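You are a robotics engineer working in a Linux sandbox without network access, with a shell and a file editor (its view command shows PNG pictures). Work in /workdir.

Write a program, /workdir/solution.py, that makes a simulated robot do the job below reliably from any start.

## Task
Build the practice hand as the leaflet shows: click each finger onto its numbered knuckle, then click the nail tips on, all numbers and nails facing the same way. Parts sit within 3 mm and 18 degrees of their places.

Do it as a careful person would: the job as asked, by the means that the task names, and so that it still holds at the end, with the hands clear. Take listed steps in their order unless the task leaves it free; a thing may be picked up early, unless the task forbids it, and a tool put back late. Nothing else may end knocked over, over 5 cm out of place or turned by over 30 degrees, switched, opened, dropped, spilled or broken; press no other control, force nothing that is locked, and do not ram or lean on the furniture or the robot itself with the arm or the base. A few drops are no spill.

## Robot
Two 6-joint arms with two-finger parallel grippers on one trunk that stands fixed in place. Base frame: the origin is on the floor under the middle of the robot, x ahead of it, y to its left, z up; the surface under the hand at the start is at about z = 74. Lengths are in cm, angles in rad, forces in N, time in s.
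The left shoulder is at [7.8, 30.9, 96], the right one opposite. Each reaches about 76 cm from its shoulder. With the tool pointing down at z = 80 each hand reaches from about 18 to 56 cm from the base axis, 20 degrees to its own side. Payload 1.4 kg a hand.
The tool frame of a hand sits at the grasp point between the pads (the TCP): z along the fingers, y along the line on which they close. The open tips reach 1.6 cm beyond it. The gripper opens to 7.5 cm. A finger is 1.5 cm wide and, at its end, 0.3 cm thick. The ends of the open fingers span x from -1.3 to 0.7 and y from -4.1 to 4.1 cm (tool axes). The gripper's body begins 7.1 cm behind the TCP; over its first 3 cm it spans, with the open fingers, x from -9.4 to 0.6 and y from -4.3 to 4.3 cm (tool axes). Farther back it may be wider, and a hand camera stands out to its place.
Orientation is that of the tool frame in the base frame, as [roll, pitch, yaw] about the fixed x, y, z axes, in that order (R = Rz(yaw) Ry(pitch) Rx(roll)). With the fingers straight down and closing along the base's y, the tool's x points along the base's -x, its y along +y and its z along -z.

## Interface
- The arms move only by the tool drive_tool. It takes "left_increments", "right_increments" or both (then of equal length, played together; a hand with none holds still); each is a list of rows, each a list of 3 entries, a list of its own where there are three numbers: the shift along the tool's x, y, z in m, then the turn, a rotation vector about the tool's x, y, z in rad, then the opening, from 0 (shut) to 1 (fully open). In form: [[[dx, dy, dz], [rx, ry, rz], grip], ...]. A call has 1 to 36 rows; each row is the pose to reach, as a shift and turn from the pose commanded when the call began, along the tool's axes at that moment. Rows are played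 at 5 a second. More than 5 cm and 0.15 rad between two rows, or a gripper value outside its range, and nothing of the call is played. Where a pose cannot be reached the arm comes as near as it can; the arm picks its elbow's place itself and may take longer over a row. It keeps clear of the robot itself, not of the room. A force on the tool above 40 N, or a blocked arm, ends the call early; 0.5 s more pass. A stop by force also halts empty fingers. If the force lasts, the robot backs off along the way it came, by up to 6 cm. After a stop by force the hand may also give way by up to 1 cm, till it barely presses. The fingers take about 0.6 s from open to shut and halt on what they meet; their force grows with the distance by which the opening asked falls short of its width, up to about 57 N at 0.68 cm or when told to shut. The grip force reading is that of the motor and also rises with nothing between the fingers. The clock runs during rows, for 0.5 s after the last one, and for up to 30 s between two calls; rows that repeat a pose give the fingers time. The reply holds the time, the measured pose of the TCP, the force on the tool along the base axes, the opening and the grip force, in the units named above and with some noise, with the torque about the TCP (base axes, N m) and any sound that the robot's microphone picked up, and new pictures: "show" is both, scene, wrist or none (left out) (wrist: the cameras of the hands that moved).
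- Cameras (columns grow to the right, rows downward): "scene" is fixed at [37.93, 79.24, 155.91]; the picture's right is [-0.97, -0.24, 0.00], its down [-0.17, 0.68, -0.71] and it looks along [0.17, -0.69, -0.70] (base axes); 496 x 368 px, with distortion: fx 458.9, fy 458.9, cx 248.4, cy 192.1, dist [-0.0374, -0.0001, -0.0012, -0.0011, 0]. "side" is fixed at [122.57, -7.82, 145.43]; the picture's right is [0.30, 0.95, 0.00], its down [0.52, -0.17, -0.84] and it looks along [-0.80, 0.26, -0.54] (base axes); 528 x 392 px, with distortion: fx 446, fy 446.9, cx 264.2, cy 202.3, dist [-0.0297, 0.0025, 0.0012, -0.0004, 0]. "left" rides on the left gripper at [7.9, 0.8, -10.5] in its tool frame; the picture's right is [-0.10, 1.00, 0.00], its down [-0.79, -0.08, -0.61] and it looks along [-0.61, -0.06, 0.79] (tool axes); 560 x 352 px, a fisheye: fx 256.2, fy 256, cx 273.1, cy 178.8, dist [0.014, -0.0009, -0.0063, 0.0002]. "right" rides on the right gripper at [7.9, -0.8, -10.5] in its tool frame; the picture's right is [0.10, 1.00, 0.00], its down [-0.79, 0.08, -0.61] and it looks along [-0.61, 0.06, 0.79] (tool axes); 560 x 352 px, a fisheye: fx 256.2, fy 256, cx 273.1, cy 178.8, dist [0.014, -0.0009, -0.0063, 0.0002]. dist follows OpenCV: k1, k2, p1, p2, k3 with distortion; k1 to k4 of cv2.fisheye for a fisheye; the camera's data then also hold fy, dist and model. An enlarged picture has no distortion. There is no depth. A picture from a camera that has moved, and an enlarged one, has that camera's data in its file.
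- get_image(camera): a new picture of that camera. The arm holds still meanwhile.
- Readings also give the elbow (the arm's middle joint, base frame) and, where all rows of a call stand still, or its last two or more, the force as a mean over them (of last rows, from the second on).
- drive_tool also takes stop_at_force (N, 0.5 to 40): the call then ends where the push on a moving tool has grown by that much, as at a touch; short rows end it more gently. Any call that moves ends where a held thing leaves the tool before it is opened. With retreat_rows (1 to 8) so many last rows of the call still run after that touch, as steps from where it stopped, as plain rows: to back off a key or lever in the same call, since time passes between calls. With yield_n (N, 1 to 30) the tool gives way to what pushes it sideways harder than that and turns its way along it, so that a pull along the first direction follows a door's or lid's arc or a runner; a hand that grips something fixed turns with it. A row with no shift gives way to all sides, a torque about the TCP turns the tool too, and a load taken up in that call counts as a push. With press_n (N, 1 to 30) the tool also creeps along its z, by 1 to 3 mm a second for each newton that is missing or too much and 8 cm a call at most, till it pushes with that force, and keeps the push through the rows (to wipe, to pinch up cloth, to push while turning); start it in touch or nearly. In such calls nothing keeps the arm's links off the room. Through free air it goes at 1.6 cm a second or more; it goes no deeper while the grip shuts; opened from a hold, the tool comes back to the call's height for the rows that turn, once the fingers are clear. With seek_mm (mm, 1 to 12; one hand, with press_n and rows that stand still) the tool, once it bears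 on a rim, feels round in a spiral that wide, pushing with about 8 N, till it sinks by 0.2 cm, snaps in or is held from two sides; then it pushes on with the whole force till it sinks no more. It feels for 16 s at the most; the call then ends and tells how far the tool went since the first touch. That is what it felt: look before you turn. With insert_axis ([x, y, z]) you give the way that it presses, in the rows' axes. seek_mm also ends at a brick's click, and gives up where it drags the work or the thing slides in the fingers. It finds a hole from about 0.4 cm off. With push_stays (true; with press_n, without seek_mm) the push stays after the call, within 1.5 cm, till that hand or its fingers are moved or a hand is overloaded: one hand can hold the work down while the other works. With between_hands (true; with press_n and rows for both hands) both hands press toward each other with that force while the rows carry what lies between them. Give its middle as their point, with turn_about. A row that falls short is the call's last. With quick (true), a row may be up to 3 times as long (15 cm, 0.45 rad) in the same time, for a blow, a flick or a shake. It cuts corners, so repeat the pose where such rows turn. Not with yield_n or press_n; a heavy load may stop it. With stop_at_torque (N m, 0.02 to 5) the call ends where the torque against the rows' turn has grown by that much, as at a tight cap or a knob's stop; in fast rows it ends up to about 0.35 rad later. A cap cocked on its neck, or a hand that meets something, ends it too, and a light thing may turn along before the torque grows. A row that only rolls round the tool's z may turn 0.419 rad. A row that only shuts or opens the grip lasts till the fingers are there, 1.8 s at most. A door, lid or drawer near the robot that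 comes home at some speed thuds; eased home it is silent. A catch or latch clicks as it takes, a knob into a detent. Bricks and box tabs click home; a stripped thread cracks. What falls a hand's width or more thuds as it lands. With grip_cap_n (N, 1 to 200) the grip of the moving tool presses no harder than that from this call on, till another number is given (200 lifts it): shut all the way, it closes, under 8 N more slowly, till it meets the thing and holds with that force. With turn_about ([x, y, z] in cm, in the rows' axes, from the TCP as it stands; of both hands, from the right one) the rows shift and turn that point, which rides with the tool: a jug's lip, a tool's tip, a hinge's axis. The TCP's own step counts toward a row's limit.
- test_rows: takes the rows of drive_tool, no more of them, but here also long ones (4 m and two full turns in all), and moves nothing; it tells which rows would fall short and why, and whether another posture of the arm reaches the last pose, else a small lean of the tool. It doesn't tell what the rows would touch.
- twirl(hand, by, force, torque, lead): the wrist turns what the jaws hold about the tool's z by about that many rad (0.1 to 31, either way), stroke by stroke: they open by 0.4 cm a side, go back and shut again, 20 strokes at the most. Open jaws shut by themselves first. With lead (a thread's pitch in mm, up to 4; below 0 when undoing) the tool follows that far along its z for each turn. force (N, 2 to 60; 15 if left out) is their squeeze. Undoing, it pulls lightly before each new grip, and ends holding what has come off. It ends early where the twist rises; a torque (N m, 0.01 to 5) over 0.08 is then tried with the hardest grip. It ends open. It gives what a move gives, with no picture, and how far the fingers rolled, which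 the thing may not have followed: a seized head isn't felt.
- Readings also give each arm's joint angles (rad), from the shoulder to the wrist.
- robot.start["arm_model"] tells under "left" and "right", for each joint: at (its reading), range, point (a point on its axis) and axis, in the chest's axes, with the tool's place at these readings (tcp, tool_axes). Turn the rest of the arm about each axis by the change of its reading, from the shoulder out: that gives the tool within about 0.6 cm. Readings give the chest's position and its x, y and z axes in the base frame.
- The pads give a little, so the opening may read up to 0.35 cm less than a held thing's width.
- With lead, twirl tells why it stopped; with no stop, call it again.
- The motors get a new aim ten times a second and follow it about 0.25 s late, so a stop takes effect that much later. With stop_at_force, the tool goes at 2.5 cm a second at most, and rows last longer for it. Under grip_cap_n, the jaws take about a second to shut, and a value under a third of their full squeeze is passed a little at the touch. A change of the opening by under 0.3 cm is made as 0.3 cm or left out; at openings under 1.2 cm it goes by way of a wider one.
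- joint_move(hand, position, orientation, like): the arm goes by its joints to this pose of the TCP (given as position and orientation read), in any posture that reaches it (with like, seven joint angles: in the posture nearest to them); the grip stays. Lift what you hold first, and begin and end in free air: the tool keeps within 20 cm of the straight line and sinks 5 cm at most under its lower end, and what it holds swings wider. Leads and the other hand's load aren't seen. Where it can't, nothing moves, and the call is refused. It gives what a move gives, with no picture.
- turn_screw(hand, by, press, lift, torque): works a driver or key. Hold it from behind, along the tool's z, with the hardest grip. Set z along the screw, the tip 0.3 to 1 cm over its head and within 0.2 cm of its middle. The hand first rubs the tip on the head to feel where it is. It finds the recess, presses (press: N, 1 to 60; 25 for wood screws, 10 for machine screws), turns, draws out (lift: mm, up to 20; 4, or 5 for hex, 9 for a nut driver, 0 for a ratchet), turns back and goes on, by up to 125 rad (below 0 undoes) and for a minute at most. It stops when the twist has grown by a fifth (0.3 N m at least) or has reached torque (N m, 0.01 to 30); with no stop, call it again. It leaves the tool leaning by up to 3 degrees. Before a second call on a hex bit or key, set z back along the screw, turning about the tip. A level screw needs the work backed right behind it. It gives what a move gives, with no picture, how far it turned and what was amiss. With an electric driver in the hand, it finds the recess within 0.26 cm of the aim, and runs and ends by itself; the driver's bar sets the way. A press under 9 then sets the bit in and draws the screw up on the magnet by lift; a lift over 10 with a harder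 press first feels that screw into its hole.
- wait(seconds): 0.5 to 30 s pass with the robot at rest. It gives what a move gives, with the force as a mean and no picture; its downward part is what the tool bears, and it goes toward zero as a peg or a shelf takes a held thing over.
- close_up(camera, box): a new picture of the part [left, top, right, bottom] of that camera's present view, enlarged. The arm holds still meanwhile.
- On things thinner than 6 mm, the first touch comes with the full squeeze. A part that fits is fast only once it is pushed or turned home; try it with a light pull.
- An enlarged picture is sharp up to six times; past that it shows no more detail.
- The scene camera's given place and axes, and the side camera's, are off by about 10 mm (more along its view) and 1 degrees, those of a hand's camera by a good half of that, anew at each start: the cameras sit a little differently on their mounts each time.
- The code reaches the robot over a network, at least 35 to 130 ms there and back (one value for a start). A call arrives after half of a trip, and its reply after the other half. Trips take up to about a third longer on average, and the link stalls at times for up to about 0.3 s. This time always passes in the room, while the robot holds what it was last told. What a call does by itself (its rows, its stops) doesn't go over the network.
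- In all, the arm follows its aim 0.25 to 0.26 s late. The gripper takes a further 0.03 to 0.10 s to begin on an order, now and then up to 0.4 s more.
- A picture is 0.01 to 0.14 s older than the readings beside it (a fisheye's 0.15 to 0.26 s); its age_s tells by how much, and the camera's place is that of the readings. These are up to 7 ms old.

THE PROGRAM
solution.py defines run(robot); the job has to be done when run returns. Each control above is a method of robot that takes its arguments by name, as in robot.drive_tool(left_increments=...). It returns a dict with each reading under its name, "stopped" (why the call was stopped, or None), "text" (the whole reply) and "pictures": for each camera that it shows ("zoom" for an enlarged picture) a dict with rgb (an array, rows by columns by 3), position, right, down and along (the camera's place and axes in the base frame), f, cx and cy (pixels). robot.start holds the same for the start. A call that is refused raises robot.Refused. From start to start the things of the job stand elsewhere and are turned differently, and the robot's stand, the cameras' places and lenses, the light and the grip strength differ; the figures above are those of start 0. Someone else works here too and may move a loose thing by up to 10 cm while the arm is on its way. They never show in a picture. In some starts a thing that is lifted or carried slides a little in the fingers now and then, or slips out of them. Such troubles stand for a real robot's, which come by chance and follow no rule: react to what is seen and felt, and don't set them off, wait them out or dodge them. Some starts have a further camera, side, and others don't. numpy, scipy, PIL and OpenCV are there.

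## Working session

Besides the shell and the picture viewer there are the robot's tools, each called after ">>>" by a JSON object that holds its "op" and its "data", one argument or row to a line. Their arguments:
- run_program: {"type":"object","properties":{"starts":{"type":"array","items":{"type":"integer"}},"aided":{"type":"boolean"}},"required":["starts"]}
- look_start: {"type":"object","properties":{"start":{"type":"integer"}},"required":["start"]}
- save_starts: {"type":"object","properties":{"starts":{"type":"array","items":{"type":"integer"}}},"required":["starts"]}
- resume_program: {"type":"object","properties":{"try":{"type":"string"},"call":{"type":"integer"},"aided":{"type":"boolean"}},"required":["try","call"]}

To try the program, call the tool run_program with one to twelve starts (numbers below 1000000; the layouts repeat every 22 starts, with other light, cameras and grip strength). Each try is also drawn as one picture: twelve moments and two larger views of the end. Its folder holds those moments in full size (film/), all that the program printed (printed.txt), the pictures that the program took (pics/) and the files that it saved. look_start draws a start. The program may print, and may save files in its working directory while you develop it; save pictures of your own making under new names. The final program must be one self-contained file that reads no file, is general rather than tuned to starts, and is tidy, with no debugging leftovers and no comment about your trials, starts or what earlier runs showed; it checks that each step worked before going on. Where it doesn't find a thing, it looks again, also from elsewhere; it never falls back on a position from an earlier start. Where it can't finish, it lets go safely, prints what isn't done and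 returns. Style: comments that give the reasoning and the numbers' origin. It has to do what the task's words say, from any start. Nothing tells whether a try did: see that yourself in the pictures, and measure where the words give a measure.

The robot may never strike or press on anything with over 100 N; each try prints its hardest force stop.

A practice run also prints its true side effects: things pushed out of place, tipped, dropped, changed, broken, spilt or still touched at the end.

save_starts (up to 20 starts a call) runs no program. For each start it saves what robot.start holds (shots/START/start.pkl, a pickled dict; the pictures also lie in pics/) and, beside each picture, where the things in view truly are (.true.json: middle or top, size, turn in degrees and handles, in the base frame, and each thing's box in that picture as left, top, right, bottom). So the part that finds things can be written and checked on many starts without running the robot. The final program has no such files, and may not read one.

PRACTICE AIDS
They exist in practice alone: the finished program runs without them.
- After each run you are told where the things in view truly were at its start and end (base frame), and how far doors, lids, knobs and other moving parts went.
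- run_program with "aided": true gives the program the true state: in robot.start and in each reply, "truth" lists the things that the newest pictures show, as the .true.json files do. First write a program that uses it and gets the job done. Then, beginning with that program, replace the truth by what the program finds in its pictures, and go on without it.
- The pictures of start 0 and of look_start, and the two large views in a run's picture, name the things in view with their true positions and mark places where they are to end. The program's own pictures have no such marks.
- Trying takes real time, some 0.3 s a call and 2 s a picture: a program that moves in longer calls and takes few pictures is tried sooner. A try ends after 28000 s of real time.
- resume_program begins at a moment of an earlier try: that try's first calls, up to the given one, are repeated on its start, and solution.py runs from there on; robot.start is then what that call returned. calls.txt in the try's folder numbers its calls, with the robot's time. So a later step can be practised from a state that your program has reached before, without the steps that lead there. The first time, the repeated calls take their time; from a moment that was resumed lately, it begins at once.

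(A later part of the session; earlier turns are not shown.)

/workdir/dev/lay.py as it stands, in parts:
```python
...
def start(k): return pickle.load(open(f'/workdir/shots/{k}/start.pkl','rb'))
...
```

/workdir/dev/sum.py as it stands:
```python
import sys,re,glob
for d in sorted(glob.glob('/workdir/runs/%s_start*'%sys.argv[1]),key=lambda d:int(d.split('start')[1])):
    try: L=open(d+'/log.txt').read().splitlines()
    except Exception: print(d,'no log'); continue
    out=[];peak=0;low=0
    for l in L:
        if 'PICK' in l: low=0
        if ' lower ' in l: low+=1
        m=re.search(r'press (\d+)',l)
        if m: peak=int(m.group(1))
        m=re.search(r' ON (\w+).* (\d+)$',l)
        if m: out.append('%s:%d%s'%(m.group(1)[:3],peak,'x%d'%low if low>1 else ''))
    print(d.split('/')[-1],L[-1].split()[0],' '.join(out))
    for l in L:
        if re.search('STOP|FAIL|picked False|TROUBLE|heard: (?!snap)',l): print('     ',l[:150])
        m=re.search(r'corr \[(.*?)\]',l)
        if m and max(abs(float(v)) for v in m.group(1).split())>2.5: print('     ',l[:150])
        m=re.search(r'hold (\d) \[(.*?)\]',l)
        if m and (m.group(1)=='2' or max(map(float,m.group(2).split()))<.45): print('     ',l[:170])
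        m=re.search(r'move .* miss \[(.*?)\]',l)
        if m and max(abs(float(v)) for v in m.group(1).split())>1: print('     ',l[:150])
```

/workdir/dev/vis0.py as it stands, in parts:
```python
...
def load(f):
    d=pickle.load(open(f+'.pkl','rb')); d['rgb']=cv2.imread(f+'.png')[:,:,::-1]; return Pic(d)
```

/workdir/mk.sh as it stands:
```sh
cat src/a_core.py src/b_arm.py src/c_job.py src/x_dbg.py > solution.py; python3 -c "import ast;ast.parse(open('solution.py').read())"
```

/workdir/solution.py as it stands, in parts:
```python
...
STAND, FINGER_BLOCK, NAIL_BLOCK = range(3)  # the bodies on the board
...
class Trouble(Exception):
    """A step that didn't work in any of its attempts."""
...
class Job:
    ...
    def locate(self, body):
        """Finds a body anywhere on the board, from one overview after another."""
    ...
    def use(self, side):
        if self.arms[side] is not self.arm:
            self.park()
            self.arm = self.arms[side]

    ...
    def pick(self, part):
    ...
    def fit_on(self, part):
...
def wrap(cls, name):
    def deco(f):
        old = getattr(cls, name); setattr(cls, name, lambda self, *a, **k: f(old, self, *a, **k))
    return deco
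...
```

```bash
cd /workdir && grep -B12 -A14 "closed FAIL" runs/035_start162/log.txt | cut -c1-170; grep -B6 -A10 "FAIL" runs/035_start160/log.txt | cut -c1-170; grep -B10 -A8 "closed FAIL" runs/028_start137/log.txt | cut -c1-170
```

```text
 389.1  595  18 #211    press 22.0 base [0.2  0.04 0.01] [1.9, -0.1, 3.4]
 389.1  595  18 ON purple nail tip 12
 396.0  602  18 #214   move left 2 to [48.07  7.71 97.95] miss [-0.05 -0.01  0.16] [-0.1 -0.2  0.4] sag [ 0 -2  3 -3 -1  0]
 396.0  603  18 #215  look 0 e q 0.69 corr [-0.12 -0.1  -0.03] 
 396.0  603  18 shown purple nail tip 0.73 [-0.05  0.01  0.07] [-1.7  0.6  1. ]
 396.0  603  18 PICK yellow nail tip
 401.9  606  18 #216   move left 5 to [ 46.68 -22.4   82.66] miss [-0.17 -0.06  0.23] [ 0.1 -0.2 -0.1] sag [ 0  2 -3 -1 -1  0]
 401.9  607  19 #217  look 2 w q 0.71 corr [-0.21  0.17 -0.29] 
 404.9  609  19 #218   move left 2 to [ 46.75 -22.4   77.87] miss [-0.07 -0.13  0.07] [0.  0.1 0.2] sag [ 0  1  4 -7 -1  0]
 404.9  610  19 #219  look 2  q 0.68 corr [-0.03  0.05 -0.  ] 
 404.9  610  19    trim True 0 [-0.1  -0.07  0.06] -> [-0.1  -0.07  0.06] [[-4.0, 5.0], [-20.0, 18.0], [-9.0, 7.0]]
 409.9  616  19 #222  look 2  q 0.72 corr [-0.01  0.01  0.03] 
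 409.9  616  19 closed FAIL left 1.59 [ 0.05 -0.28  0.52]
 412.2  619  19 #224  look 2  q 0.72 corr [-0.01 -0.   -0.02] 
 416.2  621  19    trim True 3 [ 0.05 -0.26  0.5 ] -> [-0.09 -0.1   0.03] [[-5.0, 5.0], [-20.0, 16.0], [-9.0, 11.0]]
 416.2  622  19 #228  look 2  q 0.69 corr [ 0.11  0.08 -0.  ] 
 416.2  622  19    trim True 0 [ 0.02 -0.01  0.03] -> [ 0.02 -0.01  0.03] [[-5.0, 5.0], [-20.0, 16.0], [-9.0, 11.0]]
 421.2  628  19 #231  look 2  q 0.71 corr [-0.01  0.08 -0.  ] 
 421.2  628  19 closed True left 1.59 [ 0.03 -0.02  0.18]
 424.3  632  19 #232   move left 1 to [ 46.87 -22.6   80.02] miss [-0.13  0.15 -0.61] [ 0.1  0.9 -0.1] sag [  0  -6   9 -13  -1   0]
 429.1  639  19 #233   move left 5 to [49.23  3.51 98.72] miss [ 0.03 -0.01  0.08] [ 0.  -0.4  0.2] sag [  0  -6   8 -10  -1   0]
 429.1  640  20 #234  look 0 w q 0.71 corr [0.08 0.06 0.26] 
 429.1  642  20 #235  look 0 e q 0.71 corr [ 0.01 -0.06 -0.05] 
 429.1  642  20      hold 0 [0.64 0.67] [0.06 0.05 0.05] [-0.3  0.4] loose [0.04 0.11 0.06] BASE [-2.79  0.02  2.15] [-0.8 -0.2 -0.1] yello 1.59
 432.3  647  20 #236   move left 2 to [52.15  3.58 98.48] miss [-0.1  -0.06 -0.07] [ 0.  -0.1  0.1] sag [ 0 -5  4 -8 -1  0]
 432.3  648  20 #237  look 0 e q 0.69 corr [ 0.02 -0.05  0.05] 
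 432.3  648  20      hold 0 [0.57 0.64] [0.06 0.05 0.05] [-0.3  0.5] loose [0.03 0.09 0.07] BASE [-0.09 -0.12  1.59] [-0.2 -0.  -0. ] yello 1.59
 221.2  316  12 #127   move left 1 to [ 36.  15. 103.] miss [ 0.1  -0.06 -0.05] [0.1 0.4 0.1] sag [-1 -7  0 -3 -4  0]
 221.2  318  14 LOCATED 2 [0.81 0.43 0.38 0.28 0.21] [ 45.43 -12.74  -0.04] 74.75955531135433
 221.2  320  14 #129  look 2 e q 0.84 corr [-0.01 -0.02  0.  ] 
 221.2  320  14 SORTED (0, 1, 2, 3, 4) margin 0.82
 227.0  322  14 #130   move left 1 to [ 26.  48. 103.] miss [ 0.02 -0.05 -0.04] [ 0.1 -0.   0. ] sag [ 0 -7  0 -3 -4  0]
 232.6  325  14 #131   move right 5 to [ 47.22 -16.5   82.86] miss [-0.16 -0.38 -0.29] [0.2 0.4 0.2] sag [ 0 -1 -4  1 -1  0]
 232.6  326  14 #132  look 2 w q 0.31 corr [0. 0. 0.] FAIL
 236.0  328  14 #133   move right 1 to [ 47.05 -16.88 103.  ] miss [-0.03 -0.01  0.33] [-0.  -0.1 -0.1] sag [ 0 -1  1 -4 -1  0]
 238.8  330  14 #134   move right 1 to [ 34.  -6. 103.] miss [ 0.14 -0.05  0.04] [0.  0.3 0.2] sag [ 0 -4  7 -8 -1  0]
 238.8  332  16 LOCATED 2 [0.74 0.46 0.4  0.33 0.27] [ 47.24 -12.12  -0.05] 74.7551398543178
 238.8  334  16 #136  look 2 e q 0.78 corr [-0.04  0.15 -0.16] 
 238.8  334  16 SORTED (0, 1, 2, 3, 4) margin 0.88
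 245.0  337  16 #137   move right 5 to [ 49.22 -15.98  82.86] miss [-0.19  0.29 -0.03] [-0.4 -0.1 -0.3] sag [ 0 -4  5 -5 -1  0]
 245.0  338  16 #138  look 2 w q 0.81 corr [-0.3  -0.7  -0.03] 
 247.6  340  16 #139   move right 2 to [ 49.69 -15.4   78.04] miss [-0.15 -0.27 -0.  ] [0.3 0.1 0.3] sag [ 0 -3  1 -5 -1  0]
 247.6  341  16 #140  look 2  q 0.75 corr [-0.08  0.18 -0.02] 
 249.1  341  16    trim True 1 [-0.23 -0.08 -0.02] -> [-0.03  0.02  0.02] [[-5.0, 5.0], [-18.0, 19.0], [-13.0, 12.0]]
 168.8  255  10 shown middle finger [0.8  0.53]
 168.8  255  10 PICK ring finger
 174.3  258  10 #110   move left 5 to [51.05 54.57 85.23] miss [ 0.13 -0.17  0.44] [-0.7 -0.3  0.4] sag [  1  16 -23   8   2   1]
 174.3  259  10 #111  look 1 w q 0.80 corr [ 0.13 -0.07 -0.08] 
 177.2  261  11 #112   move left 2 to [50.99 54.57 81.16] miss [-0.05 -0.14 -0.49] [ 0.6 -0.  -0.2] sag [  1   6 -14   3   2   1]
 177.2  262  11 #113  look 1  q 0.78 corr [ 0.05 -0.02 -0.02] 
 182.1  265  11    trim True 4 [-0.   -0.16 -0.51] -> [-0.04  0.02  0.04] [[-5.0, 6.0], [-29.0, 16.0], [-3.0, 22.0]]
 182.1  266  11 #118  look 1  q 0.80 corr [ 0.05 -0.11  0.01] 
 190.5  272  11    trim True 7 [ 0.   -0.1   0.05] -> [-0.03 -0.1  -0.13] [[-5.0, 6.0], [-27.0, 15.0], [-8.0, 18.0]]
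 192.5  275  11 #127  look 1  q 0.71 corr [-0.05 -0.07  0.03] 
 192.5  275  11 closed FAIL left 1.6 [ 0.   -0.05  0.41]
 194.6  279  11 #129  look 1  q 0.79 corr [ 0.06  0.01 -0.01] 
 196.0  280  11    trim True 1 [ 0.04 -0.05  0.23] -> [ 0.07 -0.03  0.  ] [[-5.0, 6.0], [-27.0, 15.0], [-7.0, 18.0]]
 197.9  285  11 #132  look 1  q 0.73 corr [-0.07 -0.03 -0.  ] 
 197.9  285  11 closed True left 1.6 [ 0.04 -0.03  0.25]
 200.9  288  11 #133   move left 1 to [51.12 54.63 83.45] miss [-0.06 -0.05 -0.39] [ 0. -0. -0.] sag [  1  12 -26  15   2   1]
 205.3  294  11 #134   move left 5 to [53.1  29.44 96.25] miss [-0.02  0.17  0.3 ] [ 0.   0.  -0.3] sag [  1  12 -18   6   2   1]
 205.3  296  11 #135  look 0 w q 0.69 corr [-0.05  0.07  0.05] 
 205.3  297  12 #136  look 0 e q 0.75 corr [-0.04  0.   -0.02] 
```

```bash
cd /workdir && sh mk.sh && cat >> solution.py <<'E'
@wrap(Job, 'line_up')
def _(old, s, aside): raise Trouble('forced')
@wrap(Job, '__init__')
def _(old, s, r):
    old(s, r)
    if r.start['left_position'][1] and 'side' in r.start['pictures']: s.parts = s.parts[3:5] + s.parts[:3] + s.parts[5:]
    else: s.parts = s.parts[5:] + s.parts[:5]
E
python3 - <<'E'
import pickle,glob
for k in range(8):
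    try: print(k,'side' in pickle.load(open('/workdir/shots/%d/start.pkl'%k,'rb'))['pictures'],end='; ')
    except Exception as e: print(k,e)
E
```

```text
0 True; 1 True; 2 True; 3 True; 4 True; 5 True; 6 True; 7 True; 
```

```bash
cd /workdir && sh mk.sh && cat >> solution.py <<'E'
@wrap(Job, 'line_up')
def _(old, s, aside): raise Trouble('forced')
def build(s):
    s.use('left'); s.locate(FINGER_BLOCK); s.locate(STAND)
    y = s.belief.x[2]
    part = s.parts[3] if y < 9 else s.parts[6] if y < 14 else s.parts[8]
    s.pick(part); s.fit_on(part)
Job.build = build
E
```

```text
(no output)
```

>>> {"op": "run_program", "data": {
  "starts": [0,2,1]
}}

```text
start 0: the program ran to its end; ended at 55 s after 28 calls; force stops 0; side effects: none; picture: runs/036_start0/film.png
truly, at the start (base frame, cm): practice hand stand middle [51.9, 6.1, 82.5], turned -89.0 degrees; practice thumb middle [45.2, 25.7, 78.4], turned -89.0 degrees; red nail tip middle [51.7, -16.7, 78.0], turned -89.0 degrees; practice index finger middle [45.3, 18.7, 79.1], turned -89.0 degrees; blue nail tip middle [45.8, -6.3, 78.0], turned -89.0 degrees; practice middle finger middle [50.7, 29.3, 79.6], turned -89.0 degrees; yellow nail tip middle [46.1, -20.3, 78.0], turned -89.0 degrees; practice ring finger middle [45.0, 32.7, 79.3], turned -89.0 degrees; green nail tip middle [46.0, -13.3, 78.0], turned -89.0 degrees; practice little finger middle [50.8, 22.3, 78.6], turned -89.0 degrees; purple nail tip middle [51.5, -9.7, 78.0], turned -89.0 degrees; scrap tray middle [48.5, -32.5, 75.2], turned -90.0 degrees; nail peg block middle [48.8, -13.2, 75.8], turned -89.0 degrees; finger peg block middle [48.0, 25.8, 76.0], turned -89.0 degrees
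truly, at the end (base frame, cm): practice hand stand middle [51.9, 6.1, 82.5], turned -89.0 degrees; practice thumb middle [45.2, 25.7, 78.4], turned -89.0 degrees; red nail tip middle [51.7, -16.7, 78.0], turned -89.0 degrees; practice index finger middle [45.3, 18.7, 79.1], turned -89.0 degrees; blue nail tip middle [45.8, -6.3, 78.0], turned -89.0 degrees; practice middle finger middle [47.9, 29.3, 79.6], turned -89.0 degrees; yellow nail tip middle [46.1, -20.3, 78.0], turned -89.0 degrees; practice ring finger middle [45.0, 32.7, 79.3], turned -89.0 degrees; green nail tip middle [46.0, -13.3, 78.0], turned -89.0 degrees; practice little finger middle [50.8, 22.3, 78.6], turned -89.0 degrees; purple nail tip middle [51.5, -9.7, 78.0], turned -89.0 degrees; scrap tray middle [48.5, -32.5, 75.2], turned -90.0 degrees; finger peg block middle [47.9, 25.8, 76.0], turned -89.0 degrees
Stopped: forced
Not put on: thumb, index finger, little finger, middle finger, ring finger, red nail tip, blue nail tip, purple nail tip, yellow nail tip, green nail tip

start 2: the program ran to its end; ended at 67 s after 34 calls; force stops 0; side effects: none; picture: runs/036_start2/film.png
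truly, at the start (base frame, cm): practice hand stand middle [51.1, 10.6, 82.5], turned -92.0 degrees; practice thumb middle [45.4, 30.6, 78.4], turned -92.0 degrees; red nail tip middle [49.6, -12.1, 78.0], turned -92.0 degrees; practice index finger middle [45.2, 23.6, 79.1], turned -92.0 degrees; blue nail tip middle [44.3, -1.4, 78.0], turned -92.0 degrees; practice middle finger middle [51.1, 33.9, 79.6], turned -92.0 degrees; yellow nail tip middle [43.8, -15.4, 78.0], turned -92.0 degrees; practice ring finger middle [45.7, 37.6, 79.3], turned -92.0 degrees; green nail tip middle [44.1, -8.4, 78.0], turned -92.0 degrees; practice little finger middle [50.9, 26.9, 78.6], turned -92.0 degrees; purple nail tip middle [49.8, -5.1, 78.0], turned -92.0 degrees; nail peg block middle [46.9, -8.5, 75.8], turned -92.0 degrees; finger peg block middle [48.2, 30.5, 76.0], turned -92.0 degrees; scrap tray middle [48.5, -32.5, 75.2], turned -90.0 degrees; practice hand board middle [56.1, 11.2, 74.4], turned -92.0 degrees
truly, at the end (base frame, cm): practice hand stand middle [51.1, 10.6, 82.5], turned -92.0 degrees; practice thumb middle [45.4, 30.6, 78.4], turned -92.0 degrees; red nail tip middle [49.5, -12.1, 78.0], turned -92.0 degrees; practice index finger middle [45.2, 23.6, 79.1], turned -92.0 degrees; blue nail tip middle [47.3, -1.5, 78.0], turned -91.0 degrees; practice middle finger middle [51.1, 33.9, 79.6], turned -92.0 degrees; yellow nail tip middle [43.8, -15.4, 78.0], turned -92.0 degrees; practice ring finger middle [45.7, 37.6, 79.3], turned -92.0 degrees; green nail tip middle [44.0, -8.4, 78.0], turned -92.0 degrees; practice little finger middle [50.9, 26.9, 78.6], turned -92.0 degrees; purple nail tip middle [49.8, -5.1, 78.0], turned -92.0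 degrees; scrap tray middle [48.5, -32.5, 75.2], turned -90.0 degrees; finger peg block middle [48.2, 30.5, 76.0], turned -92.0 degrees
Stopped: forced
Not put on: thumb, index finger, little finger, middle finger, ring finger, red nail tip, blue nail tip, purple nail tip, yellow nail tip, green nail tip

start 1: the program ran to its end; ended at 63 s after 31 calls; force stops 0; side effects: none; picture: runs/036_start1/film.png
truly, at the start (base frame, cm): practice hand stand middle [52.7, 16.6, 82.5], turned -90.0 degrees; practice thumb middle [46.5, 36.4, 78.4], turned -90.0 degrees; red nail tip middle [51.8, -6.1, 78.0], turned -90.0 degrees; practice index finger middle [46.5, 29.4, 79.1], turned -90.0 degrees; blue nail tip middle [46.3, 4.4, 78.0], turned -90.0 degrees; practice middle finger middle [52.1, 39.9, 79.6], turned -90.0 degrees; yellow nail tip middle [46.2, -9.6, 78.0], turned -90.0 degrees; practice ring finger middle [46.6, 43.4, 79.3], turned -90.0 degrees; green nail tip middle [46.2, -2.6, 78.0], turned -90.0 degrees; practice little finger middle [52.1, 32.9, 78.6], turned -90.0 degrees; purple nail tip middle [51.9, 0.9, 78.0], turned -90.0 degrees; nail peg block middle [49.1, -2.6, 75.8], turned -90.0 degrees; finger peg block middle [49.3, 36.4, 76.0], turned -90.0 degrees; scrap tray middle [48.5, -22.5, 75.2], turned -90.0 degrees
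truly, at the end (base frame, cm): practice hand stand middle [52.7, 16.6, 82.5], turned -90.0 degrees; practice thumb middle [46.5, 36.4, 78.4], turned -90.0 degrees; red nail tip middle [51.8, -6.1, 78.0], turned -91.0 degrees; practice index finger middle [46.5, 29.4, 79.1], turned -90.0 degrees; blue nail tip middle [46.3, 4.5, 78.0], turned -91.0 degrees; practice middle finger middle [52.1, 39.9, 79.6], turned -90.0 degrees; yellow nail tip middle [49.2, -9.5, 78.0], turned -90.0 degrees; practice ring finger middle [46.6, 43.4, 79.3], turned -90.0 degrees; green nail tip middle [46.2, -2.5, 78.0], turned -91.0 degrees; practice little finger middle [52.1, 32.9, 78.6], turned -90.0 degrees; purple nail tip middle [51.8, 0.9, 78.0], turned -91.0 degrees; finger peg block middle [49.3, 36.4, 76.0], turned -90.0 degrees; scrap tray middle [48.5, -22.5, 75.2], turned -90.0 degrees
Stopped: forced
Not put on: thumb, index finger, little finger, middle finger, ring finger, red nail tip, blue nail tip, purple nail tip, yellow nail tip, green nail tip
```

```bash
cd /workdir && sh mk.sh && rm -rf runs/02[2-6]_*/pics && df -h . | tail -1
```

```text
/dev/vda        252G  5.6G   76G   7% /
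```

>>> {"op": "run_program", "data": {
  "starts": [2001,3517,40213,555,7778,91234,612345,8080,999001,31415,27182,16180]
}}

```text
start 2001: the program ran to its end; ended at 499 s after 290 calls; force stops 0; side effects: none; picture: runs/037_start2001/film.png
truly, at the start (base frame, cm): practice hand stand middle [47.2, 11.4, 82.5], turned -89.0 degrees; practice thumb middle [40.5, 31.0, 78.4], turned -89.0 degrees; red nail tip middle [47.0, -11.4, 78.0], turned -89.0 degrees; practice index finger middle [40.7, 24.0, 79.1], turned -89.0 degrees; blue nail tip middle [41.1, -1.0, 78.0], turned -89.0 degrees; practice middle finger middle [46.0, 34.6, 79.6], turned -89.0 degrees; yellow nail tip middle [41.4, -15.0, 78.0], turned -89.0 degrees; practice ring finger middle [40.4, 38.0, 79.3], turned -89.0 degrees; green nail tip middle [41.3, -8.0, 78.0], turned -89.0 degrees; practice little finger middle [46.2, 27.6, 78.6], turned -89.0 degrees; purple nail tip middle [46.8, -4.4, 78.0], turned -89.0 degrees; nail peg block middle [44.1, -7.9, 75.8], turned -89.0 degrees; scrap tray middle [43.5, -27.5, 75.2], turned -90.0 degrees; finger peg block middle [43.3, 31.1, 76.0], turned -89.0 degrees; practice hand board middle [52.2, 12.3, 74.4], turned -89.0 degrees
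truly, at the end (base frame, cm): practice hand stand middle [47.2, 11.4, 82.5], turned -89.0 degrees; practice thumb middle [47.4, 5.7, 86.4], turned -88.0 degrees; red nail tip middle [47.3, 5.7, 89.7], turned -88.0 degrees; practice index finger middle [47.3, 8.9, 91.6], turned -89.0 degrees; blue nail tip middle [47.2, 8.9, 95.6], turned -88.0 degrees; practice middle finger middle [47.3, 11.0, 92.5], turned -89.0 degrees; yellow nail tip middle [47.2, 11.1, 97.0], turned -89.0 degrees; practice ring finger middle [47.2, 13.2, 92.0], turned -91.0 degrees; green nail tip middle [47.2, 13.2, 96.2], turned -88.0 degrees; practice little finger middle [47.2, 15.3, 90.4], turned -86.0 degrees; purple nail tip middle [47.1, 15.3, 93.9], turned -89.0 degrees; finger peg block middle [43.2, 31.0, 76.0], turned -89.0 degrees; scrap tray middle [43.5, -27.5, 75.2], turned -90.0 degrees

start 3517: the program ran to its end; ended at 529 s after 303 calls; force stops 0; side effects: none; picture: runs/037_start3517/film.png
truly, at the start (base frame, cm): practice hand stand middle [47.0, 13.3, 82.5], turned -92.0 degrees; practice thumb middle [41.3, 33.2, 78.4], turned -92.0 degrees; red nail tip middle [45.6, -9.4, 78.0], turned -92.0 degrees; practice index finger middle [41.1, 26.2, 79.1], turned -92.0 degrees; blue nail tip middle [40.3, 1.3, 78.0], turned -92.0 degrees; practice middle finger middle [47.0, 36.6, 79.6], turned -92.0 degrees; yellow nail tip middle [39.9, -12.7, 78.0], turned -92.0 degrees; practice ring finger middle [41.5, 40.2, 79.3], turned -92.0 degrees; green nail tip middle [40.1, -5.7, 78.0], turned -92.0 degrees; practice little finger middle [46.8, 29.6, 78.6], turned -92.0 degrees; purple nail tip middle [45.8, -2.4, 78.0], turned -92.0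 degrees; nail peg block middle [43.0, -5.8, 75.8], turned -92.0 degrees; scrap tray middle [43.5, -27.5, 75.2], turned -90.0 degrees; finger peg block middle [44.1, 33.2, 76.0], turned -92.0 degrees
truly, at the end (base frame, cm): practice hand stand middle [47.1, 13.3, 82.5], turned -92.0 degrees; practice thumb middle [46.9, 7.7, 86.4], turned -92.0 degrees; red nail tip middle [46.8, 7.6, 89.7], turned -91.0 degrees; practice index finger middle [47.0, 10.8, 91.6], turned -89.0 degrees; blue nail tip middle [46.9, 10.8, 95.6], turned -92.0 degrees; practice middle finger middle [47.1, 13.0, 92.5], turned -91.0 degrees; yellow nail tip middle [47.0, 13.0, 97.0], turned -94.0 degrees; practice ring finger middle [47.1, 15.1, 92.0], turned -93.0 degrees; green nail tip middle [47.1, 15.1, 96.2], turned -91.0 degrees; practice little finger middle [47.2, 17.2, 90.4], turned -90.0 degrees; purple nail tip middle [47.2, 17.2, 93.9], turned -92.0 degrees; finger peg block middle [44.1, 33.2, 76.0], turned -92.0 degrees; scrap tray middle [43.5, -27.5, 75.2], turned -90.0 degrees

start 40213: the program ran to its end; ended at 472 s after 268 calls; force stops 0; side effects: none; picture: runs/037_start40213/film.png
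truly, at the start (base frame, cm): practice hand stand middle [47.0, 13.3, 82.5], turned -92.0 degrees; practice thumb middle [41.3, 33.2, 78.4], turned -92.0 degrees; red nail tip middle [45.6, -9.4, 78.0], turned -92.0 degrees; practice index finger middle [41.1, 26.2, 79.1], turned -92.0 degrees; blue nail tip middle [40.3, 1.3, 78.0], turned -92.0 degrees; practice middle finger middle [47.0, 36.6, 79.6], turned -92.0 degrees; yellow nail tip middle [39.9, -12.7, 78.0], turned -92.0 degrees; practice ring finger middle [41.5, 40.2, 79.3], turned -92.0 degrees; green nail tip middle [40.1, -5.7, 78.0], turned -92.0 degrees; practice little finger middle [46.8, 29.6, 78.6], turned -92.0 degrees; purple nail tip middle [45.8, -2.4, 78.0], turned -92.0 degrees; finger peg block middle [44.1, 33.2, 76.0], turned -92.0 degrees; scrap tray middle [43.5, -27.5, 75.2], turned -90.0 degrees
truly, at the end (base frame, cm): practice hand stand middle [47.1, 13.3, 82.5], turned -92.0 degrees; practice thumb middle [46.9, 7.7, 86.4], turned -92.0 degrees; red nail tip middle [46.8, 7.7, 89.7], turned -91.0 degrees; practice index finger middle [47.0, 10.8, 91.6], turned -88.0 degrees; blue nail tip middle [46.9, 10.8, 95.6], turned -91.0 degrees; practice middle finger middle [47.1, 13.0, 92.5], turned -91.0 degrees; yellow nail tip middle [47.0, 13.0, 97.0], turned -92.0 degrees; practice ring finger middle [47.1, 15.1, 92.0], turned -91.0 degrees; green nail tip middle [47.1, 15.1, 96.2], turned -90.0 degrees; practice little finger middle [47.2, 17.2, 90.4], turned -90.0 degrees; purple nail tip middle [47.1, 17.2, 93.9], turned -91.0 degrees; finger peg block middle [44.1, 33.1, 76.0], turned -92.0 degrees; scrap tray middle [43.5, -27.5, 75.2], turned -90.0 degrees

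start 555: the program ran to its end; ended at 497 s after 284 calls; force stops 0; side effects: none; picture: runs/037_start555/film.png
truly, at the start (base frame, cm): practice hand stand middle [56.1, 27.3, 82.5], turned -93.0 degrees; practice thumb middle [50.8, 47.3, 78.4], turned -93.0 degrees; red nail tip middle [54.3, 4.6, 78.0], turned -93.0 degrees; practice index finger middle [50.4, 40.3, 79.1], turned -93.0 degrees; blue nail tip middle [49.2, 15.3, 78.0], turned -93.0 degrees; practice middle finger middle [56.5, 50.5, 79.6], turned -93.0 degrees; yellow nail tip middle [48.5, 1.3, 78.0], turned -93.0 degrees; practice ring finger middle [51.1, 54.3, 79.3], turned -93.0 degrees; green nail tip middle [48.9, 8.3, 78.0], turned -93.0 degrees; practice little finger middle [56.2, 43.5, 78.6], turned -93.0 degrees; purple nail tip middle [54.6, 11.6, 78.0], turned -93.0 degrees; nail peg block middle [51.7, 8.2, 75.8], turned -93.0 degrees; scrap tray middle [53.5, -17.5, 75.2], turned -90.0 degrees; finger peg block middle [53.5, 47.1, 76.0], turned -93.0 degrees
truly, at the end (base frame, cm): practice hand stand middle [56.1, 27.3, 82.5], turned -93.0 degrees; practice thumb middle [55.9, 21.6, 86.4], turned -90.0 degrees; red nail tip middle [55.8, 21.6, 89.7], turned -93.0 degrees; practice index finger middle [56.0, 24.8, 91.6], turned -94.0 degrees; blue nail tip middle [56.0, 24.8, 95.6], turned -92.0 degrees; practice middle finger middle [56.1, 26.9, 92.5], turned -91.0 degrees; yellow nail tip middle [56.1, 26.9, 97.1], turned -94.0 degrees; practice ring finger middle [56.2, 29.1, 92.0], turned -91.0 degrees; green nail tip middle [56.2, 29.1, 96.2], turned -93.0 degrees; practice little finger middle [56.3, 31.2, 90.4], turned -89.0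 degrees; purple nail tip middle [56.3, 31.2, 93.9], turned -93.0 degrees; finger peg block middle [53.5, 47.1, 76.0], turned -93.0 degrees

start 7778: the program ran to its end; ended at 477 s after 264 calls; force stops 0; side effects: none; picture: runs/037_start7778/film.png
truly, at the start (base frame, cm): practice hand stand middle [47.3, 8.2, 82.5], turned -89.0 degrees; practice thumb middle [40.8, 27.9, 78.4], turned -89.0 degrees; red nail tip middle [46.7, -14.6, 78.0], turned -89.0 degrees; practice index finger middle [40.9, 20.9, 79.1], turned -89.0 degrees; blue nail tip middle [41.0, -4.1, 78.0], turned -89.0 degrees; practice middle finger middle [46.4, 31.4, 79.6], turned -89.0 degrees; yellow nail tip middle [41.1, -18.1, 78.0], turned -89.0 degrees; practice ring finger middle [40.7, 34.9, 79.3], turned -89.0 degrees; green nail tip middle [41.1, -11.1, 78.0], turned -89.0 degrees; practice little finger middle [46.4, 24.4, 78.6], turned -89.0 degrees; purple nail tip middle [46.7, -7.6, 78.0], turned -89.0 degrees; scrap tray middle [43.5, -32.5, 75.2], turned -90.0 degrees; nail peg block middle [43.9, -11.1, 75.8], turned -89.0 degrees; finger peg block middle [43.6, 27.9, 76.0], turned -89.0 degrees
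truly, at the end (base frame, cm): practice hand stand middle [47.3, 8.2, 82.5], turned -90.0 degrees; practice thumb middle [47.3, 2.6, 86.4], turned -90.0 degrees; red nail tip middle [47.3, 2.6, 89.7], turned -90.0 degrees; practice index finger middle [47.3, 5.7, 91.6], turned -87.0 degrees; blue nail tip middle [47.2, 5.7, 95.6], turned -88.0 degrees; practice middle finger middle [47.3, 7.9, 92.5], turned -89.0 degrees; yellow nail tip middle [47.2, 7.9, 97.0], turned -91.0 degrees; practice ring finger middle [47.3, 10.0, 92.0], turned -91.0 degrees; green nail tip middle [47.2, 10.0, 96.2], turned -89.0 degrees; practice little finger middle [47.2, 12.1, 90.4], turned -88.0 degrees; purple nail tip middle [47.2, 12.1, 93.9], turned -89.0 degrees; scrap tray middle [43.5, -32.5, 75.2], turned -90.0 degrees; finger peg block middle [43.6, 27.9, 76.0], turned -89.0 degrees

start 91234: the program ran to its end; ended at 488 s after 279 calls; force stops 0; side effects: none; picture: runs/037_start91234/film.png
truly, at the start (base frame, cm): practice hand stand middle [51.9, 6.1, 82.5], turned -89.0 degrees; practice thumb middle [45.2, 25.7, 78.4], turned -89.0 degrees; red nail tip middle [51.7, -16.7, 78.0], turned -89.0 degrees; practice index finger middle [45.3, 18.7, 79.1], turned -89.0 degrees; blue nail tip middle [45.8, -6.3, 78.0], turned -89.0 degrees; practice middle finger middle [50.7, 29.3, 79.6], turned -89.0 degrees; yellow nail tip middle [46.1, -20.3, 78.0], turned -89.0 degrees; practice ring finger middle [45.0, 32.7, 79.3], turned -89.0 degrees; green nail tip middle [46.0, -13.3, 78.0], turned -89.0 degrees; practice little finger middle [50.8, 22.3, 78.6], turned -89.0 degrees; purple nail tip middle [51.5, -9.7, 78.0], turned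 -89.0 degrees; nail peg block middle [48.8, -13.2, 75.8], turned -89.0 degrees; finger peg block middle [48.0, 25.8, 76.0], turned -89.0 degrees; scrap tray middle [48.5, -32.5, 75.2], turned -90.0 degrees
truly, at the end (base frame, cm): practice hand stand middle [51.9, 6.1, 82.5], turned -89.0 degrees; practice thumb middle [52.0, 0.5, 86.4], turned -91.0 degrees; red nail tip middle [52.0, 0.5, 89.7], turned -88.0 degrees; practice index finger middle [52.0, 3.6, 91.6], turned -89.0 degrees; blue nail tip middle [51.9, 3.6, 95.6], turned -88.0 degrees; practice middle finger middle [51.9, 5.8, 92.5], turned -91.0 degrees; yellow nail tip middle [51.9, 5.8, 97.0], turned -89.0 degrees; practice ring finger middle [51.9, 7.9, 92.0], turned -91.0 degrees; green nail tip middle [51.8, 7.9, 96.2], turned -88.0 degrees; practice little finger middle [51.8, 10.0, 90.4], turned -87.0 degrees; purple nail tip middle [51.8, 10.0, 93.9], turned -92.0 degrees; scrap tray middle [48.5, -32.5, 75.2], turned -90.0 degrees; finger peg block middle [47.9, 25.7, 76.0], turned -89.0 degrees

start 612345: the program ran to its end; ended at 488 s after 289 calls; force stops 0; side effects: none; picture: runs/037_start612345/film.png
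truly, at the start (base frame, cm): practice hand stand middle [47.0, 13.3, 82.5], turned -92.0 degrees; practice thumb middle [41.3, 33.2, 78.4], turned -92.0 degrees; red nail tip middle [45.6, -9.4, 78.0], turned -92.0 degrees; practice index finger middle [41.1, 26.2, 79.1], turned -92.0 degrees; blue nail tip middle [40.3, 1.3, 78.0], turned -92.0 degrees; practice middle finger middle [47.0, 36.6, 79.6], turned -92.0 degrees; yellow nail tip middle [39.9, -12.7, 78.0], turned -92.0 degrees; practice ring finger middle [41.5, 40.2, 79.3], turned -92.0 degrees; green nail tip middle [40.1, -5.7, 78.0], turned -92.0 degrees; practice little finger middle [46.8, 29.6, 78.6], turned -92.0 degrees; purple nail tip middle [45.8, -2.4, 78.0], turned -92.0 degrees; finger peg block middle [44.1, 33.2, 76.0], turned -92.0 degrees; scrap tray middle [43.5, -27.5, 75.2], turned -90.0 degrees
truly, at the end (base frame, cm): practice hand stand middle [47.1, 13.3, 82.5], turned -92.0 degrees; practice thumb middle [46.9, 7.7, 86.4], turned -92.0 degrees; red nail tip middle [46.8, 7.7, 89.7], turned -91.0 degrees; practice index finger middle [47.0, 10.8, 91.6], turned -92.0 degrees; blue nail tip middle [46.9, 10.8, 95.6], turned -91.0 degrees; practice middle finger middle [47.0, 13.0, 92.5], turned -96.0 degrees; yellow nail tip middle [47.0, 13.0, 97.0], turned -92.0 degrees; practice ring finger middle [47.1, 15.1, 92.0], turned -92.0 degrees; green nail tip middle [47.1, 15.1, 96.2], turned -92.0 degrees; practice little finger middle [47.2, 17.2, 90.4], turned -90.0 degrees; purple nail tip middle [47.1, 17.2, 93.9], turned -91.0 degrees; finger peg block middle [44.2, 33.2, 76.0], turned -92.0 degrees; scrap tray middle [43.5, -27.5, 75.2], turned -90.0 degrees

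start 8080: the program ran to its end; ended at 524 s after 312 calls; force stops 0; side effects: none; picture: runs/037_start8080/film.png
truly, at the start (base frame, cm): practice hand stand middle [51.4, 7.0, 82.5], turned -92.0 degrees; practice thumb middle [45.7, 26.9, 78.4], turned -92.0 degrees; red nail tip middle [49.9, -15.7, 78.0], turned -92.0 degrees; practice index finger middle [45.5, 19.9, 79.1], turned -92.0 degrees; blue nail tip middle [44.7, -5.1, 78.0], turned -92.0 degrees; practice middle finger middle [51.4, 30.2, 79.6], turned -92.0 degrees; yellow nail tip middle [44.2, -19.1, 78.0], turned -92.0 degrees; practice ring finger middle [45.9, 33.9, 79.3], turned -92.0 degrees; green nail tip middle [44.4, -12.1, 78.0], turned -92.0 degrees; practice little finger middle [51.2, 23.2, 78.6], turned -92.0 degrees; purple nail tip middle [50.1, -8.7, 78.0], turned -92.0 degrees; nail peg block middle [47.3, -12.2, 75.8], turned -92.0 degrees; finger peg block middle [48.5, 26.8, 76.0], turned -92.0 degrees; scrap tray middle [48.5, -37.5, 75.2], turned -90.0 degrees
truly, at the end (base frame, cm): practice hand stand middle [51.4, 7.0, 82.5], turned -92.0 degrees; practice thumb middle [51.2, 1.4, 86.4], turned -92.0 degrees; red nail tip middle [51.2, 1.3, 89.7], turned -91.0 degrees; practice index finger middle [51.3, 4.5, 91.6], turned -89.0 degrees; blue nail tip middle [51.3, 4.5, 95.6], turned -91.0 degrees; practice middle finger middle [51.4, 6.6, 92.5], turned -93.0 degrees; yellow nail tip middle [51.4, 6.7, 97.0], turned -92.0 degrees; practice ring finger middle [51.5, 8.8, 92.0], turned -92.0 degrees; green nail tip middle [51.4, 8.8, 96.2], turned -92.0 degrees; practice little finger middle [51.5, 10.9, 90.4], turned -91.0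 degrees; purple nail tip middle [51.5, 10.9, 93.9], turned -92.0 degrees; scrap tray middle [48.5, -37.5, 75.2], turned -90.0 degrees; finger peg block middle [48.4, 26.8, 76.0], turned -92.0 degrees

start 999001: the program ran to its end; ended at 491 s after 278 calls; force stops 0; side effects: none; picture: runs/037_start999001/film.png
truly, at the start (base frame, cm): practice hand stand middle [52.0, 14.2, 82.5], turned -89.0 degrees; practice thumb middle [45.4, 33.8, 78.4], turned -89.0 degrees; red nail tip middle [51.6, -8.6, 78.0], turned -89.0 degrees; practice index finger middle [45.5, 26.8, 79.1], turned -89.0 degrees; blue nail tip middle [45.9, 1.8, 78.0], turned -89.0 degrees; practice middle finger middle [50.9, 37.4, 79.6], turned -89.0 degrees; yellow nail tip middle [46.1, -12.2, 78.0], turned -89.0 degrees; practice ring finger middle [45.2, 40.8, 79.3], turned -89.0 degrees; green nail tip middle [46.0, -5.2, 78.0], turned -89.0 degrees; practice little finger middle [51.0, 30.4, 78.6], turned -89.0 degrees; purple nail tip middle [51.5, -1.6, 78.0], turned -89.0 degrees; nail peg block middle [48.8, -5.1, 75.8], turned -89.0 degrees; scrap tray middle [48.5, -27.5, 75.2], turned -90.0 degrees; finger peg block middle [48.2, 33.9, 76.0], turned -89.0 degrees
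truly, at the end (base frame, cm): practice hand stand middle [52.0, 14.2, 82.5], turned -89.0 degrees; practice thumb middle [52.1, 8.5, 86.4], turned -89.0 degrees; red nail tip middle [52.1, 8.5, 89.7], turned -88.0 degrees; practice index finger middle [52.1, 11.7, 91.6], turned -89.0 degrees; blue nail tip middle [52.0, 11.7, 95.6], turned -87.0 degrees; practice middle finger middle [52.0, 13.8, 92.5], turned -90.0 degrees; yellow nail tip middle [52.0, 13.8, 97.0], turned -89.0 degrees; practice ring finger middle [52.0, 16.0, 92.0], turned -89.0 degrees; green nail tip middle [52.0, 16.0, 96.2], turned -88.0 degrees; practice little finger middle [52.0, 18.1, 90.4], turned -88.0 degrees; purple nail tip middle [51.9, 18.1, 93.9], turned -88.0 degrees; finger peg block middle [48.1, 33.9, 76.0], turned -89.0 degrees; scrap tray middle [48.5, -27.5, 75.2], turned -90.0 degrees

start 31415: the program ran to its end; ended at 486 s after 286 calls; force stops 0; side effects: none; picture: runs/037_start31415/film.png
truly, at the start (base frame, cm): practice hand stand middle [47.2, 11.4, 82.5], turned -89.0 degrees; practice thumb middle [40.5, 31.0, 78.4], turned -89.0 degrees; red nail tip middle [47.0, -11.4, 78.0], turned -89.0 degrees; practice index finger middle [40.7, 24.0, 79.1], turned -89.0 degrees; blue nail tip middle [41.1, -1.0, 78.0], turned -89.0 degrees; practice middle finger middle [46.0, 34.6, 79.6], turned -89.0 degrees; yellow nail tip middle [41.4, -15.0, 78.0], turned -89.0 degrees; practice ring finger middle [40.4, 38.0, 79.3], turned -89.0 degrees; green nail tip middle [41.3, -8.0, 78.0], turned -89.0 degrees; practice little finger middle [46.2, 27.6, 78.6], turned -89.0 degrees; purple nail tip middle [46.8, -4.4, 78.0], turned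 -89.0 degrees; nail peg block middle [44.1, -7.9, 75.8], turned -89.0 degrees; scrap tray middle [43.5, -27.5, 75.2], turned -90.0 degrees; finger peg block middle [43.3, 31.1, 76.0], turned -89.0 degrees
truly, at the end (base frame, cm): practice hand stand middle [47.3, 11.4, 82.5], turned -89.0 degrees; practice thumb middle [47.4, 5.7, 86.4], turned -88.0 degrees; red nail tip middle [47.3, 5.7, 89.7], turned -88.0 degrees; practice index finger middle [47.3, 8.9, 91.6], turned -90.0 degrees; blue nail tip middle [47.3, 8.9, 95.6], turned -88.0 degrees; practice middle finger middle [47.3, 11.0, 92.5], turned -90.0 degrees; yellow nail tip middle [47.2, 11.1, 97.0], turned -92.0 degrees; practice ring finger middle [47.2, 13.2, 92.0], turned -91.0 degrees; green nail tip middle [47.2, 13.2, 96.2], turned -88.0 degrees; practice little finger middle [47.2, 15.3, 90.4], turned -87.0 degrees; purple nail tip middle [47.1, 15.3, 93.9], turned -89.0 degrees; finger peg block middle [43.3, 31.1, 76.0], turned -89.0 degrees; scrap tray middle [43.5, -27.5, 75.2], turned -90.0 degrees

start 27182: the program ran to its end; ended at 490 s after 286 calls; force stops 0; side effects: none; picture: runs/037_start27182/film.png
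truly, at the start (base frame, cm): practice hand stand middle [47.3, 8.2, 82.5], turned -89.0 degrees; practice thumb middle [40.8, 27.9, 78.4], turned -89.0 degrees; red nail tip middle [46.7, -14.6, 78.0], turned -89.0 degrees; practice index finger middle [40.9, 20.9, 79.1], turned -89.0 degrees; blue nail tip middle [41.0, -4.1, 78.0], turned -89.0 degrees; practice middle finger middle [46.4, 31.4, 79.6], turned -89.0 degrees; yellow nail tip middle [41.1, -18.1, 78.0], turned -89.0 degrees; practice ring finger middle [40.7, 34.9, 79.3], turned -89.0 degrees; green nail tip middle [41.1, -11.1, 78.0], turned -89.0 degrees; practice little finger middle [46.4, 24.4, 78.6], turned -89.0 degrees; purple nail tip middle [46.7, -7.6, 78.0], turned -89.0 degrees; nail peg block middle [43.9, -11.1, 75.8], turned -89.0 degrees; scrap tray middle [43.5, -32.5, 75.2], turned -90.0 degrees; finger peg block middle [43.6, 27.9, 76.0], turned -89.0 degrees
truly, at the end (base frame, cm): practice hand stand middle [47.3, 8.2, 82.5], turned -90.0 degrees; practice thumb middle [47.3, 2.6, 86.4], turned -89.0 degrees; red nail tip middle [47.3, 2.6, 89.7], turned -88.0 degrees; practice index finger middle [47.3, 5.7, 91.6], turned -88.0 degrees; blue nail tip middle [47.3, 5.7, 95.6], turned -89.0 degrees; practice middle finger middle [47.3, 7.9, 92.5], turned -91.0 degrees; yellow nail tip middle [47.3, 7.9, 97.0], turned -90.0 degrees; practice ring finger middle [47.3, 10.0, 92.0], turned -91.0 degrees; green nail tip middle [47.3, 10.0, 96.2], turned -89.0 degrees; practice little finger middle [47.3, 12.1, 90.4], turned -88.0 degrees; purple nail tip middle [47.2, 12.1, 93.9], turned -89.0 degrees; finger peg block middle [43.6, 27.9, 76.0], turned -90.0 degrees; scrap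 tray middle [43.5, -32.5, 75.2], turned -90.0 degrees

start 16180: the program ran to its end; ended at 478 s after 277 calls; force stops 0; side effects: none; picture: runs/037_start16180/film.png
truly, at the start (base frame, cm): practice hand stand middle [51.4, 18.8, 82.5], turned -87.0 degrees; practice thumb middle [44.2, 38.3, 78.4], turned -87.0 degrees; red nail tip middle [51.7, -3.9, 78.0], turned -87.0 degrees; practice index finger middle [44.5, 31.3, 79.1], turned -87.0 degrees; blue nail tip middle [45.6, 6.3, 78.0], turned -87.0 degrees; practice middle finger middle [49.6, 42.0, 79.6], turned -87.0 degrees; yellow nail tip middle [46.3, -7.7, 78.0], turned -87.0 degrees; practice ring finger middle [43.9, 45.3, 79.3], turned -87.0 degrees; green nail tip middle [45.9, -0.7, 78.0], turned -87.0 degrees; practice little finger middle [50.0, 35.0, 78.6], turned -87.0 degrees; purple nail tip middle [51.4, 3.1, 78.0], turned -87.0 degrees; finger peg block middle [47.0, 38.4, 76.0], turned -87.0 degrees; scrap tray middle [48.5, -22.5, 75.2], turned -90.0 degrees
truly, at the end (base frame, cm): practice hand stand middle [51.4, 18.8, 82.5], turned -87.0 degrees; practice thumb middle [51.7, 13.2, 86.4], turned -87.0 degrees; red nail tip middle [51.6, 13.2, 89.8], turned -87.0 degrees; practice index finger middle [51.5, 16.3, 91.6], turned -86.0 degrees; blue nail tip middle [51.5, 16.3, 95.6], turned -88.0 degrees; practice middle finger middle [51.4, 18.5, 92.5], turned -88.0 degrees; yellow nail tip middle [51.4, 18.5, 97.0], turned -93.0 degrees; practice ring finger middle [51.3, 20.6, 92.0], turned -88.0 degrees; green nail tip middle [51.3, 20.7, 96.2], turned -88.0 degrees; practice little finger middle [51.2, 22.7, 90.4], turned -86.0 degrees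; purple nail tip middle [51.2, 22.8, 93.9], turned -88.0 degrees; finger peg block middle [47.0, 38.4, 76.0], turned -88.0 degrees; scrap tray middle [48.5, -22.5, 75.2], turned -90.0 degrees
```

```bash
cd /workdir && python3 dev/sum.py 037; grep -c "heard: snap" runs/037_*/log.txt | tr '\n' ' ' | sed 's#runs/037_start##g; s#/log.txt##g'; echo; grep -h " shown" runs/03[57]_*/log.txt | sed 's/.*\(0\.[0-9][0-9]\) \[\(.*\)\] \[\(.*\)\]/\1 \2 \3/' | python3 -c "
import sys,numpy as np
a=np.array([l.split() for l in sys.stdin],float);print(len(a),a[:,0].min(),np.linalg.norm(a[:,1:4],axis=1).max(),np.linalg.norm(a[:,4:],axis=1).max())"; grep -h SORT runs/03[57]_*/log.txt | awk '{print $NF}' | sort | head -5 | tr '\n' ' '
```

```text
037_start555 496.9 thu:16 ind:22 lit:22 mid:22 rin:16 red:22 blu:16 pur:13 yel:16 gre:27
       104.3  150   7 closed FAIL left 1.58 [ 0.21 -0.11  0.24]
       216.0  305  11      hold 2 [0.37 0.64] [0.02 0.06 0.56] [ 0.7 -0.1] loose [0.02 0.06 0.56] BASE [-3.17  0.14  2.62] [0.5 0.5 0.2] ring  1.64
037_start2001 498.8 thu:22 ind:16 lit:22 mid:27 rin:16 red:22 blu:22 pur:27 yel:22 gre:22
037_start3517 529.2 thu:22 ind:22 lit:22 mid:16 rin:22 red:27 blu:13 pur:22 yel:22 gre:16
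       272.3  385  16 #163  look 0 e q 0.16 corr [0. 0. 0.] FAIL
       272.3  385  16 lined FAIL [0. 0.] [-0.28  0.22  1.62]
       272.3  386  16 #164  look 0 e q 0.16 corr [0. 0. 0.] FAIL
       272.3  386  16 lined FAIL [-0.21 -0.05] [-0.28  0.22  1.62]
       272.3  388  16 #165  look 0 e q 0.16 corr [0. 0. 0.] FAIL
       272.3  388  16 lined FAIL [0.21 0.05] [-0.28  0.22  1.62]
037_start7778 477.0 thu:16 ind:22 lit:16 mid:16 rin:22 red:22 blu:22 pur:22 yel:16 gre:13
037_start8080 524.3 thu:31 ind:27 lit:22 mid:16 rin:16 red:22 blu:22 pur:27 yel:16 gre:22
037_start16180 477.9 thu:27 ind:22 lit:16 mid:22 rin:16 red:13 blu:22 pur:22 yel:16 gre:22
       278.7  407  15 #168   move right 1 to [ 46.44  13.36 103.  ] miss [-0.16 -0.23 -1.02] [-0.3 -0.5 -0.1] sag [  0  -3 -13   6   1   0]
037_start27182 490.4 thu:16 ind:22 lit:22 mid:22 rin:22 red:22 blu:13 pur:27 yel:13 gre:27
037_start31415 486.3 thu:22 ind:16 lit:22 mid:16 rin:22 red:22 blu:13 pur:22 yel:16 gre:27
037_start40213 471.6 thu:22 ind:22 lit:16 mid:22 rin:16 red:22 blu:22 pur:13 yel:22 gre:27
037_start91234 488.1 thu:22 ind:22 lit:22 mid:16 rin:27 red:22 blu:16 pur:16 yel:16 gre:13
037_start612345 487.6 thu:22 ind:16 lit:22 mid:22 rin:22 red:13 blu:22 pur:13 yel:22 gre:22
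037_start999001 490.8 thu:22 ind:16 lit:22 mid:22 rin:22 red:22 blu:22 pur:22 yel:22 gre:22
16180:10 2001:10 27182:10 31415:10 3517:10 40213:10 555:10 612345:10 7778:10 8080:10 91234:10 999001:10 
240 0.72 0.10099504938362079 4.675467891024383
0.22 0.23 0.23 0.23 0.26 
```

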